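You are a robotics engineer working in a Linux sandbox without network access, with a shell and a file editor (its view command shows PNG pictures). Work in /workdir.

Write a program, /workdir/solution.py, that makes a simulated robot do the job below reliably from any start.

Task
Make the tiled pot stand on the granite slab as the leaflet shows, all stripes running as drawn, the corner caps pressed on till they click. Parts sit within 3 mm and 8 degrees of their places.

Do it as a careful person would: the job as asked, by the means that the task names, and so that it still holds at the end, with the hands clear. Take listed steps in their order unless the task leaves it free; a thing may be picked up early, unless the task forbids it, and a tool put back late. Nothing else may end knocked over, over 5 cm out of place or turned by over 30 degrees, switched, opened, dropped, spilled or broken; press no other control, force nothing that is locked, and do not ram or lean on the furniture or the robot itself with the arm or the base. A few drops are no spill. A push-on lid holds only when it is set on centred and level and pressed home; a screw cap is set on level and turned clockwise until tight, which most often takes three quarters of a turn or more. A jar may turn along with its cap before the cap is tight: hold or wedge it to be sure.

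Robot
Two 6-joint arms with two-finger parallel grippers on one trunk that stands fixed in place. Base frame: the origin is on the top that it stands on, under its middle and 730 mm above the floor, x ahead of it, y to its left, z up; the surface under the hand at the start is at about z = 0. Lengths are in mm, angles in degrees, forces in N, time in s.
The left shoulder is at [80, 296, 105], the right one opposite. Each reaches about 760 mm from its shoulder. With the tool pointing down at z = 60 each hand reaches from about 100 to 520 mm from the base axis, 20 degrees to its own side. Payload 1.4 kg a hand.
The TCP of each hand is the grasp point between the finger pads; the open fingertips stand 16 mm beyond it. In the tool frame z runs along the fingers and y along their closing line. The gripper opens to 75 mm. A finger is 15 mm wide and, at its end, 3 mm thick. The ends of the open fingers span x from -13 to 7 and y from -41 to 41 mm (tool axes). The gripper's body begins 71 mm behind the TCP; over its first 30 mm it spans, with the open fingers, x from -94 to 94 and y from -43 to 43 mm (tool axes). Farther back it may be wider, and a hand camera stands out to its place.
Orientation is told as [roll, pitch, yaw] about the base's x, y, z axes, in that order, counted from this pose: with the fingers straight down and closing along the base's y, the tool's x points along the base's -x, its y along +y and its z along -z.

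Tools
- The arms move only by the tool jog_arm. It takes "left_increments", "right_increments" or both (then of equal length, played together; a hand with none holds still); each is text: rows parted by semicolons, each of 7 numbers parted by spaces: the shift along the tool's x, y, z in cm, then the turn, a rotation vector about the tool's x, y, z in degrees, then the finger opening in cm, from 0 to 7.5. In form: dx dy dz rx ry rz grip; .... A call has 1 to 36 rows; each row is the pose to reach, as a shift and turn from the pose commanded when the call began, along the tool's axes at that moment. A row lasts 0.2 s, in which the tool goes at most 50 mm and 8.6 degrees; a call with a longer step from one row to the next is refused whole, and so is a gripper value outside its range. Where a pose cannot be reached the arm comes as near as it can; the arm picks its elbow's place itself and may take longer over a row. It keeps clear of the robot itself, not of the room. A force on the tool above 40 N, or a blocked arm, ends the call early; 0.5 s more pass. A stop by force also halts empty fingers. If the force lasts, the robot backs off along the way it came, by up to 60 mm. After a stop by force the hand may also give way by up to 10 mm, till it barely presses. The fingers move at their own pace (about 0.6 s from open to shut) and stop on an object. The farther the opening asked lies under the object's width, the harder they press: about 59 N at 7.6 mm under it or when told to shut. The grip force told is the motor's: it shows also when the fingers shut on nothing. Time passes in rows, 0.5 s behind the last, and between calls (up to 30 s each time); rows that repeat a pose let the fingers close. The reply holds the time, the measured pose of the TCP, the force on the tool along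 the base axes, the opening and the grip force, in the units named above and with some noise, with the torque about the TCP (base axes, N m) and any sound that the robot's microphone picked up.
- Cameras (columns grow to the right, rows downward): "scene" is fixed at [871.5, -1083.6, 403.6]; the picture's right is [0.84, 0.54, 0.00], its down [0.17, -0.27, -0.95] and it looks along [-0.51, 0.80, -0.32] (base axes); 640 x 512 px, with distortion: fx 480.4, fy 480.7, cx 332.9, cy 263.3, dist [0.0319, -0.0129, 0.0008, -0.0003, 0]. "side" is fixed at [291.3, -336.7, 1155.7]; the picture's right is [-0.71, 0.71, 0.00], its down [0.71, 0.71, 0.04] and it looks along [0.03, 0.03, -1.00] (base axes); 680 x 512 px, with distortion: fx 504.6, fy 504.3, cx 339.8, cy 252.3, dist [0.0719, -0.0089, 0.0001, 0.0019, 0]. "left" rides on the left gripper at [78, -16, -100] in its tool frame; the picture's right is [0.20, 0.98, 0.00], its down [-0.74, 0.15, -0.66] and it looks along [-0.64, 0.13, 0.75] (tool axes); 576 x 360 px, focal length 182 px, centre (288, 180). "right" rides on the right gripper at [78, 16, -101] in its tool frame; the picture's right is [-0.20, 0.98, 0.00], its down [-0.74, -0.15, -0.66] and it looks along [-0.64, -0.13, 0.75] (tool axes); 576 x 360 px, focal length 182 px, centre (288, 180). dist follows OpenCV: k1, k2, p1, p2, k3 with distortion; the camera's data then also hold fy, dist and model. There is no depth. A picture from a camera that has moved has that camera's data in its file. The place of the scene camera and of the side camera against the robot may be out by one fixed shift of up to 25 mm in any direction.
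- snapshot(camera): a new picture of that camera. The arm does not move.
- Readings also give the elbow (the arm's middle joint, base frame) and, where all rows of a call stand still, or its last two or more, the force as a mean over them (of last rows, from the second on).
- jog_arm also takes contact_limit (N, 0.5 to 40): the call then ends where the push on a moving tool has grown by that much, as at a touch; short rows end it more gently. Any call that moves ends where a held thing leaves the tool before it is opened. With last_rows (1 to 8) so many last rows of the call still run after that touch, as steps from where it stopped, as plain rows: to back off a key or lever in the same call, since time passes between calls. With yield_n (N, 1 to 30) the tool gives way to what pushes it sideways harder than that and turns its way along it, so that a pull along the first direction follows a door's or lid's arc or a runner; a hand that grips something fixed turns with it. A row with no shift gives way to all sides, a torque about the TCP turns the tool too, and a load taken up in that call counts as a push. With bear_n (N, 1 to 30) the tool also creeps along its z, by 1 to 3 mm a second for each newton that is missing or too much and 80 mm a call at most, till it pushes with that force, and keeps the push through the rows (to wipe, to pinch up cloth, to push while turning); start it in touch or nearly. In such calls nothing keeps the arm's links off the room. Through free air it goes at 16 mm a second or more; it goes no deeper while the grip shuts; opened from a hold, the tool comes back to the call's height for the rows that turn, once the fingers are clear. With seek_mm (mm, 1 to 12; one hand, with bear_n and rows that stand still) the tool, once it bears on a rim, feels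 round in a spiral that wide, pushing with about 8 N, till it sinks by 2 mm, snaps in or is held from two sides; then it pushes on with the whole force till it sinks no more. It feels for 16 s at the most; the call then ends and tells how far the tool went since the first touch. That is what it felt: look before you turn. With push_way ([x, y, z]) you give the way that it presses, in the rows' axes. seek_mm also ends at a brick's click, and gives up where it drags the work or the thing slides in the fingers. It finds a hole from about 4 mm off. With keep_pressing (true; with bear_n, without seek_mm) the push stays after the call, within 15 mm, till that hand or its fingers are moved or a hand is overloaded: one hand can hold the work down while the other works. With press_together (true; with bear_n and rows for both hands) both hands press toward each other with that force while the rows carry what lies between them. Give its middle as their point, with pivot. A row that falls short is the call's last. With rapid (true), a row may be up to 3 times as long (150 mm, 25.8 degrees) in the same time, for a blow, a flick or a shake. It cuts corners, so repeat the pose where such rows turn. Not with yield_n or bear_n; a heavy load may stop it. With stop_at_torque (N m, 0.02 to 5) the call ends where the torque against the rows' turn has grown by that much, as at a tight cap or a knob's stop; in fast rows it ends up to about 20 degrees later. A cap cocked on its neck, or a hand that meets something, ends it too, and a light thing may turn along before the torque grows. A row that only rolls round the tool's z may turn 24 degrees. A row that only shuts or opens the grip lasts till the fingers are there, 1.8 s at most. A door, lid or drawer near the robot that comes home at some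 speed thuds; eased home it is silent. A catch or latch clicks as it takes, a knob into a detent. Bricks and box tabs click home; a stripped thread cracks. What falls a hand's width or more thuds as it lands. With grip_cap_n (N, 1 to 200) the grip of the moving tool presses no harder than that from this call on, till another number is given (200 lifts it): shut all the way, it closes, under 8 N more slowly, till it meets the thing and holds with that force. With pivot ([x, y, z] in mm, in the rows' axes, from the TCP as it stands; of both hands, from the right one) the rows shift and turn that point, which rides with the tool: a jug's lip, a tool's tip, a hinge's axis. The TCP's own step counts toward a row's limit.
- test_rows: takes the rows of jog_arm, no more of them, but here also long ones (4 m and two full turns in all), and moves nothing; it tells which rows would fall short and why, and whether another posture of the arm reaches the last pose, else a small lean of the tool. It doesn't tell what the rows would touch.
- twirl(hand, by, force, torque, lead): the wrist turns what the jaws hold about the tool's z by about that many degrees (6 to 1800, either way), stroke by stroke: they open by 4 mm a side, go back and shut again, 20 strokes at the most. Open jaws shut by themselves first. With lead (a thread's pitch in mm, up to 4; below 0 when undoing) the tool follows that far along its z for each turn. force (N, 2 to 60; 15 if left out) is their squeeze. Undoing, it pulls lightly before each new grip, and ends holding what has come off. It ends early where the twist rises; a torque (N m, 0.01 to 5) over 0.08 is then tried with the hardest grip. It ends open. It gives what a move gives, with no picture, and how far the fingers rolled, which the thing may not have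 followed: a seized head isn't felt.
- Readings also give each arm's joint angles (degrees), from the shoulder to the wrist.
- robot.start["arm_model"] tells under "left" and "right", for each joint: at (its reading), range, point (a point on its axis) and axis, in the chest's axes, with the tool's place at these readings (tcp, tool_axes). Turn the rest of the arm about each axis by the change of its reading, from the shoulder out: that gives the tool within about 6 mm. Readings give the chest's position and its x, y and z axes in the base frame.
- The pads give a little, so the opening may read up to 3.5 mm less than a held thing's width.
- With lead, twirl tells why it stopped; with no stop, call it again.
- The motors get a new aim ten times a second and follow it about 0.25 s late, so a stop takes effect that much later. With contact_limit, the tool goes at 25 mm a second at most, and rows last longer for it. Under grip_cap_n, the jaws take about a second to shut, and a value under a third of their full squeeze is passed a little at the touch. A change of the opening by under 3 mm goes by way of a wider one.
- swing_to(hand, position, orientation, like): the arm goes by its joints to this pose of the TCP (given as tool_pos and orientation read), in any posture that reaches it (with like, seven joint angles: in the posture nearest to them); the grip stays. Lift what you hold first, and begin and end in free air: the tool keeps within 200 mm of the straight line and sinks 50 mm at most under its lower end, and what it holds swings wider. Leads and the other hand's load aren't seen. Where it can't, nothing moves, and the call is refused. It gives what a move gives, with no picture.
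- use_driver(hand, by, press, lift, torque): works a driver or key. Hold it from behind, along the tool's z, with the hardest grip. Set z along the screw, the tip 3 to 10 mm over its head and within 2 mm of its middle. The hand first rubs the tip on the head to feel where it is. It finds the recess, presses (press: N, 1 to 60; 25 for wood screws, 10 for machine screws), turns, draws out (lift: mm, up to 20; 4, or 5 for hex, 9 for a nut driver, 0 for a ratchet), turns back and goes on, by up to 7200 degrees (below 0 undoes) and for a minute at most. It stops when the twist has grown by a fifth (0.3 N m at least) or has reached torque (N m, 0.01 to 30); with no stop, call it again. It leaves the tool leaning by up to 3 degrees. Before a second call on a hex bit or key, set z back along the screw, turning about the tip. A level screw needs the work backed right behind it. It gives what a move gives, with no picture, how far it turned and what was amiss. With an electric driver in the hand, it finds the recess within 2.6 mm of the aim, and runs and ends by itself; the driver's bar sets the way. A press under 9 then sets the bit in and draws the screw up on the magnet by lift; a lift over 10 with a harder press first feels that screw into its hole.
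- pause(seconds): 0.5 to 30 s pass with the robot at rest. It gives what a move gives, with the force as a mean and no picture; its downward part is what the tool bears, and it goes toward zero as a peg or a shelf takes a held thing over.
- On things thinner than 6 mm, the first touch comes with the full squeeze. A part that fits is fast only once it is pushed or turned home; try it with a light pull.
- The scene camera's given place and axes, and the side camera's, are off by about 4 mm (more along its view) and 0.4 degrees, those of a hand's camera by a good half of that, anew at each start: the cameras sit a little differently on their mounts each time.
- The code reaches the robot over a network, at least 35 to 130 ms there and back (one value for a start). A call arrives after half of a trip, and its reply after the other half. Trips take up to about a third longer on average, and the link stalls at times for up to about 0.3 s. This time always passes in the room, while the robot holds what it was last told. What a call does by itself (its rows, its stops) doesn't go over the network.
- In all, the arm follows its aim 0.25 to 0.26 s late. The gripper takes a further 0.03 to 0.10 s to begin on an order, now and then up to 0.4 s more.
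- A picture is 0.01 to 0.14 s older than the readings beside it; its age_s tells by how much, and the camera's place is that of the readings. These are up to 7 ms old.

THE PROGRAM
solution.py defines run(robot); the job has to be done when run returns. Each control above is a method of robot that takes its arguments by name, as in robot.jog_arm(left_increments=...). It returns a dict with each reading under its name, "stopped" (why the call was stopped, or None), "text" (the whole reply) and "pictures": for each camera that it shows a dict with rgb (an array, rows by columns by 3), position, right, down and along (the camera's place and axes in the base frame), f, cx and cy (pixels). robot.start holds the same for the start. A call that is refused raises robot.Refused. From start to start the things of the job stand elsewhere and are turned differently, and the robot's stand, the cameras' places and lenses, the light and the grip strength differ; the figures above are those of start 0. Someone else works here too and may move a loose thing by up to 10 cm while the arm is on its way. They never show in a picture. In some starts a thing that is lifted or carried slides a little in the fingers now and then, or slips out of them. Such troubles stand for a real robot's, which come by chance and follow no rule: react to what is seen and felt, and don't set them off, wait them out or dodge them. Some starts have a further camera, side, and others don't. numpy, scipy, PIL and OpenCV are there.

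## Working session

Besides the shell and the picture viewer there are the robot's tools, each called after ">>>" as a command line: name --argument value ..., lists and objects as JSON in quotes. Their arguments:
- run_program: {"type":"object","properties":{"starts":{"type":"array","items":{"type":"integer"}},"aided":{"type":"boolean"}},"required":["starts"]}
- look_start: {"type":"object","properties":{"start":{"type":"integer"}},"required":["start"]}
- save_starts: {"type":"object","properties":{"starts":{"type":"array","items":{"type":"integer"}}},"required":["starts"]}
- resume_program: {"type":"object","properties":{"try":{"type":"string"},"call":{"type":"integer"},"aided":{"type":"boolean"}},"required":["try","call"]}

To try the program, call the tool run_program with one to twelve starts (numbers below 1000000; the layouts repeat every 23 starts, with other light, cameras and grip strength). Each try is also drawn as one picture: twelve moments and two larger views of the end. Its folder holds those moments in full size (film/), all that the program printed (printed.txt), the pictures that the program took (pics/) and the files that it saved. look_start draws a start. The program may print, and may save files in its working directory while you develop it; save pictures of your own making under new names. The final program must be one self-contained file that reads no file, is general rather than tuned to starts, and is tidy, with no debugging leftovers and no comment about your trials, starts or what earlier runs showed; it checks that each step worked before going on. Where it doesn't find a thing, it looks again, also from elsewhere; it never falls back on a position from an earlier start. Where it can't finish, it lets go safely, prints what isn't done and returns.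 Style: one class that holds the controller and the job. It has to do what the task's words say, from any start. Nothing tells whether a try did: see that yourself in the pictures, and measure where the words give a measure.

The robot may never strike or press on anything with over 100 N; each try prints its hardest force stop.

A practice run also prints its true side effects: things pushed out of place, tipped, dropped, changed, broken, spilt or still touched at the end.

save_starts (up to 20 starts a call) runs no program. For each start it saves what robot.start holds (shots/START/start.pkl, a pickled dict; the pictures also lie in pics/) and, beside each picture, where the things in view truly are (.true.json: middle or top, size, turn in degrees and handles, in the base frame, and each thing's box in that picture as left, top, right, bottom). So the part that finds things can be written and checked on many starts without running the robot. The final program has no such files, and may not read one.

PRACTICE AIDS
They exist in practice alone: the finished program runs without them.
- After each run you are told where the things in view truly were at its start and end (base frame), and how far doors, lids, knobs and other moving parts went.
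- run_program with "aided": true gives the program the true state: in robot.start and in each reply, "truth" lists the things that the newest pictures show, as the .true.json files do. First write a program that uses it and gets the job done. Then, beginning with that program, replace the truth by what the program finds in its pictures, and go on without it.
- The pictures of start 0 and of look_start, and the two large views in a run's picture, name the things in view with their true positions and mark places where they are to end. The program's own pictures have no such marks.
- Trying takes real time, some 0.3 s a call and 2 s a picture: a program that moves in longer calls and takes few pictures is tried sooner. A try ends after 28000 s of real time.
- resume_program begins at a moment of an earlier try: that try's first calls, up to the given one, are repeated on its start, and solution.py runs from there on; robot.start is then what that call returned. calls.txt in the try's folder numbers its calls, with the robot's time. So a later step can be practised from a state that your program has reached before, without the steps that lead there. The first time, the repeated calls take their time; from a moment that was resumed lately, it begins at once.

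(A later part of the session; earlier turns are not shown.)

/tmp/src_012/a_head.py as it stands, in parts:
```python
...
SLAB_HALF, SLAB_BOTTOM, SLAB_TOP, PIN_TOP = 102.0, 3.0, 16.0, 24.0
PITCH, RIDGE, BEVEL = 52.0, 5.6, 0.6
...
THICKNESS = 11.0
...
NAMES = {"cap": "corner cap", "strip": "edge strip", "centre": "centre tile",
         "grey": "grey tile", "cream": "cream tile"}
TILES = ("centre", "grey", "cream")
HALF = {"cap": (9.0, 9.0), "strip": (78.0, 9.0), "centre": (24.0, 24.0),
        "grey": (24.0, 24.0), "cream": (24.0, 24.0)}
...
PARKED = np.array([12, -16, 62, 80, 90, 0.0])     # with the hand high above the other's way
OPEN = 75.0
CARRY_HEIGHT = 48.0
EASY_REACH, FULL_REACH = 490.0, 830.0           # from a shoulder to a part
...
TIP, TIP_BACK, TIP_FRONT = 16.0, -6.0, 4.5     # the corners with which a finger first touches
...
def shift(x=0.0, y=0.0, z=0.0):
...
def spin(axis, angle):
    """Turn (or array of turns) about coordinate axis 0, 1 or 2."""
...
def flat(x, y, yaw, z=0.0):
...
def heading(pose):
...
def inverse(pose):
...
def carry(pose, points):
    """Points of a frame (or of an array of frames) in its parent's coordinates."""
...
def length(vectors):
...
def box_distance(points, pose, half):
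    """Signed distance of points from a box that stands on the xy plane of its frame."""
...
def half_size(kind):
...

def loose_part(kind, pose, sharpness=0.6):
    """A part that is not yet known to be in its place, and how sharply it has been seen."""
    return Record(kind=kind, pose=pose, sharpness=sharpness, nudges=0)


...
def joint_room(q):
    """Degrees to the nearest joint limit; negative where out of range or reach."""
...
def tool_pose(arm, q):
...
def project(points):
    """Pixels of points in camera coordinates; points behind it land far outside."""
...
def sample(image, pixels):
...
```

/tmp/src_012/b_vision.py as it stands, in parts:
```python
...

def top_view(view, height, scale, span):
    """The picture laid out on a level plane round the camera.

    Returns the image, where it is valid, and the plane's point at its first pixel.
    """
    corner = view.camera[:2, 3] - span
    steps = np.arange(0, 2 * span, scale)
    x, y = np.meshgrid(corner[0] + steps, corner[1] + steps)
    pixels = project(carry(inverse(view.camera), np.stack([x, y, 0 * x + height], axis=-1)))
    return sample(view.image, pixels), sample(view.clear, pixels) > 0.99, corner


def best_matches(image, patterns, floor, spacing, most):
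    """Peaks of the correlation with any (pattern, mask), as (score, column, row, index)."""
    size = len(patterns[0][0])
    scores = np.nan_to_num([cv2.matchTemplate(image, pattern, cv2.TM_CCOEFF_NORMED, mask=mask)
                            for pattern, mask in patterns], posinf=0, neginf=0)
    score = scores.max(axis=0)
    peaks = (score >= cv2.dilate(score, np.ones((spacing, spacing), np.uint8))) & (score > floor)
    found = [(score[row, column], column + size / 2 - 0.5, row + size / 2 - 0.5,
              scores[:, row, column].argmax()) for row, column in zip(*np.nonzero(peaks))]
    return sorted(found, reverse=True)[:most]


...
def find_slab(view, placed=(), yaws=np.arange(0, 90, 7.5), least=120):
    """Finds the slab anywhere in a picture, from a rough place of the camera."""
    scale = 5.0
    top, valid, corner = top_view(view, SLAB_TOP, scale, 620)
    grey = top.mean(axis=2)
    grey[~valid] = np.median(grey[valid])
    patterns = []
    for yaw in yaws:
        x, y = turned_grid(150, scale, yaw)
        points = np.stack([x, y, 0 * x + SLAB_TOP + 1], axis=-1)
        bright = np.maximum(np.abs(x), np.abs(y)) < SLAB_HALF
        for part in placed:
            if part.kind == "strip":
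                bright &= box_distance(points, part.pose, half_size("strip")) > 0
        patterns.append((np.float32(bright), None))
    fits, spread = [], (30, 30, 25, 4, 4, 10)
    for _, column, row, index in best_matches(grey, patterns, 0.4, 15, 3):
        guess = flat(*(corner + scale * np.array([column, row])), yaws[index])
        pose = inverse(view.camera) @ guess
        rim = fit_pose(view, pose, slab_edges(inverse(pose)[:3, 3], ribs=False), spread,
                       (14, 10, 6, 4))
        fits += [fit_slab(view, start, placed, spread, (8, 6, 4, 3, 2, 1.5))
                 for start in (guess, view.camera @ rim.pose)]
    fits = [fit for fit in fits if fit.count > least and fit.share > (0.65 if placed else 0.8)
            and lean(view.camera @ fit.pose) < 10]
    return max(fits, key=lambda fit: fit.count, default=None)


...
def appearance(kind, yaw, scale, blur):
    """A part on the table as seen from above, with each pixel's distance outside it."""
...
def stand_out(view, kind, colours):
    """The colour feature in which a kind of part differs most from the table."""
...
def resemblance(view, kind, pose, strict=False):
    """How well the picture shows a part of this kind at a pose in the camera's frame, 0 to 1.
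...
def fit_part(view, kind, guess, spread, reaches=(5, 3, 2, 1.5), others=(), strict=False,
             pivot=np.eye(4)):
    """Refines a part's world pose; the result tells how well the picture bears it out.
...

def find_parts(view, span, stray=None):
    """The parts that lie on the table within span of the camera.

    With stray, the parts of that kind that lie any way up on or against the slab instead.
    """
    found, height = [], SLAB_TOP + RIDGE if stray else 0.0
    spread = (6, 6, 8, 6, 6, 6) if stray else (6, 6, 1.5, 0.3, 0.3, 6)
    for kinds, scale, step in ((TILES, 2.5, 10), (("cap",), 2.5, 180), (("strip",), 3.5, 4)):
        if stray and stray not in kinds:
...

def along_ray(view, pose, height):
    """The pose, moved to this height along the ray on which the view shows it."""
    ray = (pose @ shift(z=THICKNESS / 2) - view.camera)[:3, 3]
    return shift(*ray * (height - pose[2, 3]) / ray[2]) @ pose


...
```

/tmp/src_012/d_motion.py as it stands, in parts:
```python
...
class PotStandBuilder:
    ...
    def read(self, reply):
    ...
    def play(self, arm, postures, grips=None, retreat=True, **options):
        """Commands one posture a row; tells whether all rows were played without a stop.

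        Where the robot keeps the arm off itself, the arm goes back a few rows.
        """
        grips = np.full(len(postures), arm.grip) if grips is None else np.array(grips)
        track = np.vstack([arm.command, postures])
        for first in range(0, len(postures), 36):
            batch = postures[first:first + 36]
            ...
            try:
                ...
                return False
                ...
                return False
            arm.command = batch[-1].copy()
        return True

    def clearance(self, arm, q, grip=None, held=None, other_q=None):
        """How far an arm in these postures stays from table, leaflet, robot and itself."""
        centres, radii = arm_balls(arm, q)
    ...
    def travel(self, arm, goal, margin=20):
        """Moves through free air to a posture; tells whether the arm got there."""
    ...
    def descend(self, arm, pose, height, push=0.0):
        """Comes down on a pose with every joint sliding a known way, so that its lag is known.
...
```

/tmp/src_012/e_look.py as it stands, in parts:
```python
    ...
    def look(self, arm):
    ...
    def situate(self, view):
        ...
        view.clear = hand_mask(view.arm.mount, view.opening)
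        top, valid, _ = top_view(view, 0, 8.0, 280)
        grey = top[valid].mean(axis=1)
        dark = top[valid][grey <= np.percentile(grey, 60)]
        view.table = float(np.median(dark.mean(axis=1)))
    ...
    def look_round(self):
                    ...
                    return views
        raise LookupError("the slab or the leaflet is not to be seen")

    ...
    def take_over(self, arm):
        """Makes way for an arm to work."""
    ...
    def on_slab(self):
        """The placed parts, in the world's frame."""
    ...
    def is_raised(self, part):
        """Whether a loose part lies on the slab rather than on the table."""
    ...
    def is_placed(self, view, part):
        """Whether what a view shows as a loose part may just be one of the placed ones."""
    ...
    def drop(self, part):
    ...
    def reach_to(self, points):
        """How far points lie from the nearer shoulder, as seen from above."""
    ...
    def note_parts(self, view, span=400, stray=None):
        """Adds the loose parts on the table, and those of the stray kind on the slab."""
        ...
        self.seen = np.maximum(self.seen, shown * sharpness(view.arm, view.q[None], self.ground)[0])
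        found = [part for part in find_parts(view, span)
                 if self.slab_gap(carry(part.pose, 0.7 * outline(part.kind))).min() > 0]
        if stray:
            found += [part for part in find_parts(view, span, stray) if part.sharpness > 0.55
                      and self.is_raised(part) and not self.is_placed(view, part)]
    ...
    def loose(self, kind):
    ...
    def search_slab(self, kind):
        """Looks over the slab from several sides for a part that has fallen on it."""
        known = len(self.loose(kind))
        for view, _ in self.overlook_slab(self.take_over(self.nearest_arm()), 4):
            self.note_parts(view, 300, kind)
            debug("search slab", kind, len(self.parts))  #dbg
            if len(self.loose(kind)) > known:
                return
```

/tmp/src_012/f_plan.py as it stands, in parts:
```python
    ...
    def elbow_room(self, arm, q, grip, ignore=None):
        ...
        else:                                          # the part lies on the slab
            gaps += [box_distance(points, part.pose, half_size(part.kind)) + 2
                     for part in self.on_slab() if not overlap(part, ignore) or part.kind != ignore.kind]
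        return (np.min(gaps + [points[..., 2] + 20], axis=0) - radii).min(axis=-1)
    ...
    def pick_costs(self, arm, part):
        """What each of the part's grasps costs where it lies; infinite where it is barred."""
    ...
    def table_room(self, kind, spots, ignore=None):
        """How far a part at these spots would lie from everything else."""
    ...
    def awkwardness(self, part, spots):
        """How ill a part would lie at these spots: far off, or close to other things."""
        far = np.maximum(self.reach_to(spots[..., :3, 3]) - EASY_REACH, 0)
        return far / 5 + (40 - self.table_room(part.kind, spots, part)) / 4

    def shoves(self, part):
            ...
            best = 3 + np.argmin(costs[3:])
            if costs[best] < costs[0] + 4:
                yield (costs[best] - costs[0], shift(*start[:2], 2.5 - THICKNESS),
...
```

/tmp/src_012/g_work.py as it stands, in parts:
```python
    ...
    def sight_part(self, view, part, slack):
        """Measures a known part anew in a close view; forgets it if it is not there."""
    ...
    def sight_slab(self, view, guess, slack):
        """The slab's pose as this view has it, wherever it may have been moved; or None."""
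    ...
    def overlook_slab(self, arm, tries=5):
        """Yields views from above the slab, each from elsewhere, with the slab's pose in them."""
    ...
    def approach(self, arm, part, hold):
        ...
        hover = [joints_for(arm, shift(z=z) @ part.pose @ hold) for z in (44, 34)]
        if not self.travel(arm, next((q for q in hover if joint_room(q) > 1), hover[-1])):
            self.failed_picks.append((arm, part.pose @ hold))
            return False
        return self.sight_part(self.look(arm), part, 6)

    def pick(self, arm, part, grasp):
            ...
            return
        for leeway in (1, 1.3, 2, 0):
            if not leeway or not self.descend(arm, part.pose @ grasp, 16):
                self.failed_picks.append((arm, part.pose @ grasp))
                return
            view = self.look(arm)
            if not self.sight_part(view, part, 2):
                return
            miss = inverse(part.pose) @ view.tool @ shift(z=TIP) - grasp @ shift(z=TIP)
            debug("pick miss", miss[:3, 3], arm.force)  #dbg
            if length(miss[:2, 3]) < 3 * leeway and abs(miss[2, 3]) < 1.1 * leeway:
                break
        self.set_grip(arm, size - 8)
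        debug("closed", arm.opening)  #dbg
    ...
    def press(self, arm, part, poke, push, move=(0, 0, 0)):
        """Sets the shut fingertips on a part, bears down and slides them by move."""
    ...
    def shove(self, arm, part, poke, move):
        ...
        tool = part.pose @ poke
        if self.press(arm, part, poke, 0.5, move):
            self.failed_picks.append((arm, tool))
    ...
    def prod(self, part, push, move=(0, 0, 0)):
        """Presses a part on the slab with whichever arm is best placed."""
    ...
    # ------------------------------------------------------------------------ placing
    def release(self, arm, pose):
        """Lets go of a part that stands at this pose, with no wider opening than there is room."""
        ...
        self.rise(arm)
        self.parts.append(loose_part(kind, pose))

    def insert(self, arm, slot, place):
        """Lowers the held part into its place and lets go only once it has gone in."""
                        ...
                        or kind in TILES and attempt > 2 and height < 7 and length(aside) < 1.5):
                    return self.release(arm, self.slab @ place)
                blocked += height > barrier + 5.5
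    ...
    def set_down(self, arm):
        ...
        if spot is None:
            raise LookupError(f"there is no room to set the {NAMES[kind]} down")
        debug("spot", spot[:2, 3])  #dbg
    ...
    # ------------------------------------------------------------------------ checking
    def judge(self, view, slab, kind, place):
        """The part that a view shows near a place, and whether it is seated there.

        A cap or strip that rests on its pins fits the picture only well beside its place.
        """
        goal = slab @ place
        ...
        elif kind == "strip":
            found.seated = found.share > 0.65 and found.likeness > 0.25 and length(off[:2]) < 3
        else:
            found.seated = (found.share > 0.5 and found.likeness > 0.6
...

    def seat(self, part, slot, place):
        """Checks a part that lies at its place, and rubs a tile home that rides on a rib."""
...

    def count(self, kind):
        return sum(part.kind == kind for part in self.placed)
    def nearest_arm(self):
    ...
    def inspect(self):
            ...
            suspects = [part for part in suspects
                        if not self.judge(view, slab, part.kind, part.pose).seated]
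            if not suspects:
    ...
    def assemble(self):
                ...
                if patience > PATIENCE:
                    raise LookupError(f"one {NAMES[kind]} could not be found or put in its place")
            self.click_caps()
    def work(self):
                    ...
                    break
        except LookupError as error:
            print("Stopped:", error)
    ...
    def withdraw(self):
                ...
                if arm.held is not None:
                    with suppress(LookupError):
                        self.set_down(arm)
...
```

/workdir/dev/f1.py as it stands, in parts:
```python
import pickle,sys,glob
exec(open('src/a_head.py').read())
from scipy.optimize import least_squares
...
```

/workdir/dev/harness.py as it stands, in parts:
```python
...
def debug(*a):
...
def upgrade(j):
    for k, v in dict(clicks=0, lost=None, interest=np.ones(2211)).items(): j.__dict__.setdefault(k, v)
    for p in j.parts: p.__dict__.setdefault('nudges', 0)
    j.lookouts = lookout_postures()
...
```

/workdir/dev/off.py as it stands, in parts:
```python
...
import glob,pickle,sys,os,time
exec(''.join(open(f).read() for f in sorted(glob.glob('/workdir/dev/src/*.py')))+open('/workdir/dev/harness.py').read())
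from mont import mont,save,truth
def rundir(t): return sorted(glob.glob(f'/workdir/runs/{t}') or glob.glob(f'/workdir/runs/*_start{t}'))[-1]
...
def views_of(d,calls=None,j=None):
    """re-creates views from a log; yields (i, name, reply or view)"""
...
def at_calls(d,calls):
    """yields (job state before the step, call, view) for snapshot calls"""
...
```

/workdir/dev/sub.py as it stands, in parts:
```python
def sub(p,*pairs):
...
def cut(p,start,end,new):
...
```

```bash
cd /workdir/dev; cat > /tmp/e1.py <<'E'
import sys; sys.path.insert(0,'/workdir/dev')
from sub import *
sub('a_head.py',
('OPEN = 75.0\n','STRETCHED = 70.0                                # elbow angle under which the hand settles late\nOPEN = 75.0\n'),
('''def loose_part(kind, pose, sharpness=0.6):
    """A part that is not yet known to be in its place, and how sharply it has been seen."""
    return Record(kind=kind, pose=pose, sharpness=sharpness, nudges=0)''',
'''def loose_part(kind, pose, sharpness=0.6, inserted=False):
    """A part that is not yet known to be in its place, and how sharply it has been seen."""
    return Record(kind=kind, pose=pose, sharpness=sharpness, inserted=inserted, nudges=0)'''))
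cut('b_vision.py','def top_view(','def best_matches(','''def below(view, height):
    """The frame of a level plane, with its origin under the camera."""
    return shift(*view.camera[:2, 3], height)


def top_view(view, plane, scale, span):
    """The picture laid out on a frame's xy plane, span round its origin, and where it is valid."""
    steps = np.arange(-span, span, scale)
    x, y = np.meshgrid(steps, steps)
    pixels = project(carry(inverse(view.camera) @ plane, np.stack([x, y, 0 * x], axis=-1)))
    return sample(view.image, pixels), sample(view.clear, pixels) > 0.99


''')
sub('b_vision.py',
('''    scale = 5.0
    top, valid, corner = top_view(view, SLAB_TOP, scale, 620)
    grey = top.mean(axis=2)
''','''    scale, span = 5.0, 620
    top, valid = top_view(view, below(view, SLAB_TOP), scale, span)
    grey = top.mean(axis=2)
'''),
('guess = flat(*(corner + scale * np.array([column, row])), yaws[index])','guess = below(view, 0) @ flat(scale * column - span, scale * row - span, yaws[index])'))
cut('b_vision.py','def find_parts(','def along_ray(','''def find_parts(view, plane, span, stray=None):
    """The parts that lie on a frame's xy plane, within span of its origin.

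    A stray kind is sought alone, and may lie at some slant to the plane.
    """
    found = []
    spread = (6, 6, 8, 6, 6, 6) if stray else (6, 6, 1.5, 0.3, 0.3, 6)
    for kinds, scale, step in ((TILES, 2.5, 10), (("cap",), 2.5, 180), (("strip",), 3.5, 4)):
        if stray and stray not in kinds:
            continue
        top, valid = top_view(view, plane @ shift(z=THICKNESS), scale, span)
        image = stand_out(view, kinds[0], top)
        image[~valid] = kinds is TILES
        image += 0.01 * np.random.default_rng(0).standard_normal(image.shape, np.float32)
        choices = [(kind, yaw) for kind in ([stray] if stray else kinds)
                   for yaw in range(0, 90 if kind == "centre" else 180, step)]
        border = 12 if "strip" in kinds else 0 if stray in TILES else None
        patterns = [(pattern, None if border is None else np.float32(out < border))
                    for kind, yaw in choices for pattern, out in [appearance(kind, yaw, scale, 2)]]
        for _, column, row, index in best_matches(image, patterns, 0.5, int(25 / scale), int(span / 12)):
            kind, yaw = choices[index]
            guess = plane @ flat(scale * column - span, scale * row - span, yaw)
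            if kind in ("grey", "cream") and not stray:
                trials = [(kind, guess @ spin(2, turn)) for kind in TILES[1:] for turn in (0, 90)]
                kind, guess = max(trials, key=lambda trial: resemblance(
                    view, trial[0], inverse(view.camera) @ trial[1], strict=True))
            part = fit_part(view, kind, guess, spread, (6, 4, 2.5, 1.5)[not stray:], strict=not stray)
            part.colour = getattr(view, "colour", None)  #dbg
            if part.likeness > 0.72 and part.share > 0.45:
                found.append(part)
    return found


def find_strays(view, slab, kind):
    """The parts of a kind that lie on the slab or lean on its rim, the clearest last."""
    found = find_parts(view, slab @ shift(z=SLAB_TOP + RIDGE), 150 + 1.2 * HALF[kind][0], kind)
    for side, along, turn, tilt in itertools.product(
            range(0, 360, 90), (-75, 0, 75), (-25, 0, 25), () if kind == "cap" else (10, 23, 36, 50)):
        plane = slab @ spin(2, side) @ flat(SLAB_HALF, along, turn, SLAB_TOP + RIDGE) @ spin(1, tilt)
        eye = (inverse(plane) @ view.camera)[:3, 3]
        if eye[2] > 0.45 * length(eye) and length(eye) < 330:
            found += find_parts(view, plane @ shift(x=10), 45 + 1.6 * HALF[kind][0], kind)
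    return sorted(found, key=lambda part: part.share + part.likeness)


def redness(view, pose):
    """How much the picture shows of a strip's colour where the top of one at this pose would be."""
    points = np.array([(x, y, THICKNESS) for x in range(-70, 71, 10) for y in (-4, 4)])
    pixels = project(carry(inverse(view.camera) @ pose, points))
    colours = sample(view.image, pixels)[sample(view.clear, pixels) > 0.99]
    return np.median(stand_out(view, "strip", colours)) if len(colours) > 10 else 0.0


''')
sub('d_motion.py',
('''            arm.command = batch[-1].copy()
        return True
''','''            arm.command = batch[-1].copy()
        if track[-12:, 2].min() < STRETCHED and np.ptp(track[-12:, 2]) > 1:
            self.read(self.robot.pause(seconds=1.0))
        return True
'''))
sub('e_look.py',
('top, valid, _ = top_view(view, 0, 8.0, 280)\n        grey = top[valid].mean(axis=1)\n        dark = top[valid][grey <= np.percentile(grey, 60)]',
 'top, valid = top_view(view, below(view, 0), 8.0, 280)\n        colours = top[valid] if valid.any() else view.image[view.clear > 0]\n        grey = colours.mean(axis=1)\n        dark = colours[grey <= np.percentile(grey, 60)]'),
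('raise LookupError("the slab','raise RuntimeError("the slab'),
('for part in find_parts(view, span)\n','for part in find_parts(view, below(view, 0), span)\n'),
('''            found += [part for part in find_parts(view, span, stray) if part.sharpness > 0.55''','''            found += [part for part in find_strays(view, self.slab, stray) if part.sharpness > 0.55'''),
('''        known = len(self.loose(kind))
        for view, _ in self.overlook_slab(self.take_over(self.nearest_arm()), 4):
            self.note_parts(view, 300, kind)
            debug("search slab", kind, len(self.parts))  #dbg
            if len(self.loose(kind)) > known:
                return
''','''        known, placed = len(self.loose(kind)), len(self.placed)
        for view, slab in self.overlook_slab(self.take_over(self.nearest_arm()), 5):
            for slot in self.slots:
                if slot.kind == kind and slot.failures and self.judge(view, slab, kind, slot.pose).seated:
                    self.fill(slot, slot.pose)
            self.note_parts(view, 300, kind)
            debug("search slab", kind, len(self.parts))  #dbg
            if len(self.loose(kind)) > known or len(self.placed) > placed:
                return
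'''),
('"""Looks over the slab from several sides for a part that has fallen on it."""','"""Looks over the slab from several sides for a part that has fallen on it, or into place."""'))
sub('f_plan.py',
('''            gaps += [box_distance(points, part.pose, half_size(part.kind)) + 2
''','''            bare = box_distance(points, self.slab, np.array([SLAB_HALF, SLAB_HALF, SLAB_TOP / 2]))
            gaps += [bare + 2, points[..., 2] + 2]
            gaps += [box_distance(points, part.pose, half_size(part.kind)) + 2
'''),
('''        """How ill a part would lie at these spots: far off, or close to other things."""
        far = np.maximum(self.reach_to(spots[..., :3, 3]) - EASY_REACH, 0)
        return far / 5 + (40 - self.table_room(part.kind, spots, part)) / 4
''','''        """How ill a part would lie at these spots: far off, beside the robot or close to other things."""
        far = np.maximum(self.reach_to(spots[..., :3, 3]) - EASY_REACH, 0)
        back = np.maximum(200 - spots[..., 0, 3], 0)
        return far * (1 + far / 120) / 5 + back / 8 + (40 - self.table_room(part.kind, spots, part)) / 4
'''),
('if costs[best] < costs[0] + 4:','if costs[best] < costs[0] + 3:'))
sub('g_work.py',
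('''        if not self.travel(arm, next((q for q in hover if joint_room(q) > 1), hover[-1])):
            self.failed_picks.append((arm, part.pose @ hold))
            return False
        return self.sight_part(self.look(arm), part, 6)
''','''        there = (self.travel(arm, next((q for q in hover if joint_room(q) > 1), hover[-1]))
                 and self.sight_part(self.look(arm), part, 6))
        if not there:
            self.failed_picks.append((arm, part.pose @ hold))
        return there
'''),
('''        for leeway in (1, 1.3, 2, 0):
            if not leeway or not self.descend(arm, part.pose @ grasp, 16):
''','''        trim = np.zeros(3)
        for leeway in (1, 1.2, 1.5, 2, 0):
            if not leeway or not self.descend(arm, shift(*trim) @ part.pose @ grasp, 16):
'''),
('''            if not self.sight_part(view, part, 2):
                return
            miss = inverse(part.pose) @ view.tool @ shift(z=TIP) - grasp @ shift(z=TIP)
            debug("pick miss", miss[:3, 3], arm.force)  #dbg
            if length(miss[:2, 3]) < 3 * leeway and abs(miss[2, 3]) < 1.1 * leeway:
                break
''','''            if not self.sight_part(view, part, 3):
                return
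            miss = ((view.tool - part.pose @ grasp) @ (0, 0, TIP, 1))[:3]
            debug("pick miss", miss, arm.force)  #dbg
            if length(miss[:2]) < 3 * leeway and abs(miss[2] + 0.5) < 1.3 * leeway:
                break
            trim = np.clip(trim - 0.4 * (miss + (0, 0, 0.5)), -3, 3)
'''),
('if self.press(arm, part, poke, 0.5, move):','if self.press(arm, part, poke, 3, move):'),
('''    def release(self, arm, pose):''','''    def release(self, arm, pose, inserted=False):'''),
('self.parts.append(loose_part(kind, pose))\n\n    def insert','self.parts.append(loose_part(kind, pose, inserted=inserted))\n\n    def insert'),
('return self.release(arm, self.slab @ place)','return self.release(arm, self.slab @ place, inserted=True)'),
('raise LookupError(f"there is no room','raise RuntimeError(f"there is no room'),
('raise LookupError(f"one {NAMES','raise RuntimeError(f"one {NAMES'),
('except LookupError as error','except RuntimeError as error'),
('suppress(LookupError)','suppress(RuntimeError)'),
('''    def judge(self, view, slab, kind, place):
        """The part that a view shows near a place, and whether it is seated there.

        A cap or strip that rests on its pins fits the picture only well beside its place.
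        """''','''    def judge(self, view, slab, kind, place, inserted=False):
        """The part that a view shows near a place, and whether it is seated there.

        A cap or strip that rests on its pins fits the picture only well beside its place.  A strip
        that was seen going down over its pins need only be there still.
        """'''),
('''            found.seated = found.share > 0.65 and found.likeness > 0.25 and length(off[:2]) < 3
''','''            found.seated = (inserted and redness(view, goal) > 0.03
                            or found.share > 0.7 and found.likeness > 0.4 and length(off[:2]) < 2.5)
'''),
('if not self.judge(view, slab, part.kind, part.pose).seated]','if not self.judge(view, slab, part.kind, part.pose, inserted=True).seated]'),
)
cut('g_work.py','    def seat(self, part, slot, place):','    def count(self, kind):','''    def views_of(self, pose):
        """Yields views of a place on the slab with the slab's pose in them, the nearest first."""
        if length((tool_pose(self.active, self.active.q) - pose)[:2, 3]) < 60:
            view = self.look(self.active)
            slab = self.sight_slab(view, self.slab, 3)
            if slab is not None:
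                yield view, slab
        yield from self.overlook_slab(self.take_over(self.nearest_arm()), 3)

    def fill(self, slot, place):
        """Takes a slot as done."""
        self.slots = [other for other in self.slots if other is not slot]
        self.placed.append(Record(kind=slot.kind, slot=slot, pose=place))
        seated = self.on_slab()[-1]
        self.parts = [part for part in self.parts
                      if part.kind != slot.kind or length((part.pose - seated.pose)[:2, 3]) > 9]

    def seat(self, part, slot, place):
        """Checks a part that lies at its place, and rubs a tile home that rides on a rib."""
        part.nudges += 1
        astray = None
        for view, slab in self.views_of(part.pose):
            found = self.judge(view, slab, part.kind, place, part.inserted)
            if found.seated or part.kind == "cap" and self.clicks > self.count("cap") and found.seen:
                self.drop(part)
                return self.fill(slot, place)
            if found.seen and part.kind in TILES:
                part.pose = found.pose
                way = found.pose[:2, 2] * 20 + (slab @ place - found.pose)[:2, 3]
                return self.prod(part, 6, np.r_[(9 + 2 * part.nudges) * way / length(way), 0])
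            astray = found if found.seen else astray
        if astray is None:
            self.drop(part)
            self.lost = part.pose
        else:
            part.pose, part.nudges = astray.pose, 4

''')
E
python3 /tmp/e1.py && grep -n "top_view\|find_parts" src/*.py | grep -v "^src/b_vision.py.*def "
sed -i "s/for p in j.parts: p.__dict__.setdefault('nudges', 0)/for p in j.parts: p.__dict__.setdefault('nudges', 0); p.__dict__.setdefault('inserted', False)/" harness.py
cat > t62.py <<'E'
from off import *
import off; off.debug=lambda *a:0
d=rundir('012_start55')
for j,i,v in at_calls(d,(401,404,406,408,410)):
    j.sight_slab(v,j.slab,4);t=time.time()
    F=[p for p in find_strays(v,j.slab,'cream') if j.is_raised(p) and not j.is_placed(v,p)]
    print(i,round(time.time()-t,1))
    for p in F[-4:]: print('   ',p.pose[:3,3].round(0),p.pose[:3,2].round(2),heading(p.pose).round(),round(p.share,2),round(p.likeness,2),round(p.sharpness,2))
    if F:
        j.parts=[F[-1]]
        for arm in j.arms:
            c=j.pick_costs(arm,F[-1]);print('  ',arm.name,np.sort(c)[:4])
E
python3 t62.py
```

```text
src/b_vision.py:151:    top, valid = top_view(view, below(view, SLAB_TOP), scale, span)
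src/b_vision.py:322:        top, valid = top_view(view, plane @ shift(z=THICKNESS), scale, span)
src/b_vision.py:347:    found = find_parts(view, slab @ shift(z=SLAB_TOP + RIDGE), 150 + 1.2 * HALF[kind][0], kind)
src/b_vision.py:353:            found += find_parts(view, plane @ shift(x=10), 45 + 1.6 * HALF[kind][0], kind)
src/e_look.py:21:        top, valid = top_view(view, below(view, 0), 8.0, 280)
src/e_look.py:229:        found = [part for part in find_parts(view, below(view, 0), span)
401 4.9
    [436. -65.  19.] [ 0.31 -0.12  0.94] 34.0 0.8 0.78 0.92
    [437. -64.  18.] [ 0.31 -0.12  0.94] 34.0 0.8 0.78 0.92
    [437. -64.  18.] [ 0.31 -0.12  0.94] 34.0 0.8 0.78 0.92
    [443. -60.  16.] [ 0.45 -0.02  0.89] 37.0 0.98 0.97 0.89
   left [inf inf inf inf]
   right [4.72 5.42  inf  inf]
404 5.1
406 6.3
408 7.4
    [443. -60.  15.] [ 0.46 -0.01  0.89] 38.0 0.99 0.93 0.7
    [443. -60.  14.] [ 0.46 -0.01  0.89] 38.0 0.99 0.93 0.7
    [440. -60.  20.] [ 0.44 -0.05  0.89] 39.0 1.0 0.93 0.71
    [442. -60.  16.] [ 0.45 -0.03  0.89] 38.0 1.0 0.93 0.7
   left [inf inf inf inf]
   right [4.74 5.48  inf  inf]
410 5.7
```

```bash
cd /workdir/dev; ls; wc -l src/*.py harness.py; cat build.sh; cat harness.py
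```

```text
__pycache__
a.png
b.png
ba.pkl
build.sh
c.png
cal.pkl
close.pkl
det.pkl
f1.py
fits0.pkl
fits1.pkl
guard.pkl
h.py
harness.py
insp.pkl
kin.py
leaf.pkl
mont.py
off.py
pres.pkl
shw.py
slabv.pkl
src
sub.py
t1.py
t10.py
t11.py
t12.py
t13.py
t14.py
t15.py
t16.py
t17.py
t18.py
t19.py
t2.py
t20.py
t21.py
t22.py
t23.py
t24.py
t25.py
t26.py
t27.py
t28.py
t29.py
t3.py
t30.py
t31.py
t32.py
t33.py
t34.py
t35.py
t36.py
t37.py
t38.py
t39.py
t4.py
t40.py
t41.py
t42.py
t43.py
t44.py
t45.py
t46.py
t47.py
t48.py
t49.py
t5.py
t50.py
t51.py
t52.py
t53.py
t54.py
t55.py
t56.py
t57.py
t58.py
t59.py
t6.py
t60.py
t61.py
t62.py
t7.py
t8.py
t9.py
tm.py
v.sh
v0.py
x_blind.py
x_guard.py
x_survey.py
x_swing.py
zerr.pkl
   495 src/a_head.py
   381 src/b_vision.py
   213 src/d_motion.py
   288 src/e_look.py
   166 src/f_plan.py
   411 src/g_work.py
     4 src/h_run.py
    44 harness.py
  2002 total
#!/bin/bash
# build.sh [final] [extra dev file]
cd /workdir/dev
if [ "$1" = final ]; then cat src/*.py | grep -v '#dbg' > ../solution.py
else (cat src/*.py; echo; cat harness.py; [ -n "$1" ] && cat "$1") > ../solution.py; fi
python3 -m py_compile ../solution.py && wc -l ../solution.py

# ======================= dev harness
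import pickle as _pk, time as _time, traceback as _tb, os as _os
np.set_printoptions(precision=2, suppress=True, linewidth=200)
_DBG = Record(n=0, file=None, log=[], clock=0)
LIMIT = 1400; PATIENCE = 14
def debug(*a):
    line = f"[{_DBG.n}] " + " ".join(f"{x:.2f}" if isinstance(x, float) else str(x) for x in a)
    if _DBG.file: _DBG.file.write(line + "\n"); _DBG.file.flush()
    else: print(line)
class Logged:
    def __init__(s, robot):
        s.r = robot; s.Refused = robot.Refused; s.start = robot.start; s.f = open('log.pk', 'wb')
        _DBG.file = open('debug.txt', 'w'); s.put('start', {}, robot.start)
    def put(s, n, k, r):
        if isinstance(r, dict):
            r = dict(r); r['pictures'] = {c: {a: (cv2.imencode('.png', b)[1] if a == 'rgb' else b) for a, b in p.items()} for c, p in r.get('pictures', {}).items()}
        _pk.dump((n, k, r), s.f); s.f.flush()
    def __getattr__(s, n):
        def f(**k):
            _DBG.n += 1
            try: r = getattr(s.r, n)(**k)
            except s.Refused as e:
                s.put(n, k, str(e)); debug('refused', n, str(e)[:200]); raise
            s.put(n, k, r)
            if r.get('clock', 0) > LIMIT: raise TimeoutError('dev limit')
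            return r
        return f
def keep(job, name):
    if _DBG.file: _pk.dump({k: v for k, v in job.__dict__.items() if k != 'robot'}, open(f'state_{name}.pk', 'wb'))
def upgrade(j):
    for k, v in dict(clicks=0, lost=None, interest=np.ones(2211)).items(): j.__dict__.setdefault(k, v)
    for p in j.parts: p.__dict__.setdefault('nudges', 0); p.__dict__.setdefault('inserted', False)
    j.lookouts = lookout_postures()
def restore(job, path):
    r = job.robot; job.__dict__.update(_pk.load(open(path, 'rb'))); job.robot = r; job.__dict__.pop('views', None); upgrade(job)
    if 'clock' in r.start: job.read(r.start)
    for a in job.arms: a.unsure = True
def main(job): job.work()
def run(robot):
    job = PotStandBuilder(Logged(robot)); t = _time.process_time()
    try: main(job)
    except Exception: print(_tb.format_exc()[-700:]); debug(_tb.format_exc())
    keep(job, 'end'); debug('cpu', _time.process_time() - t, 'rss', __import__('resource').getrusage(0).ru_maxrss // 1024)
```

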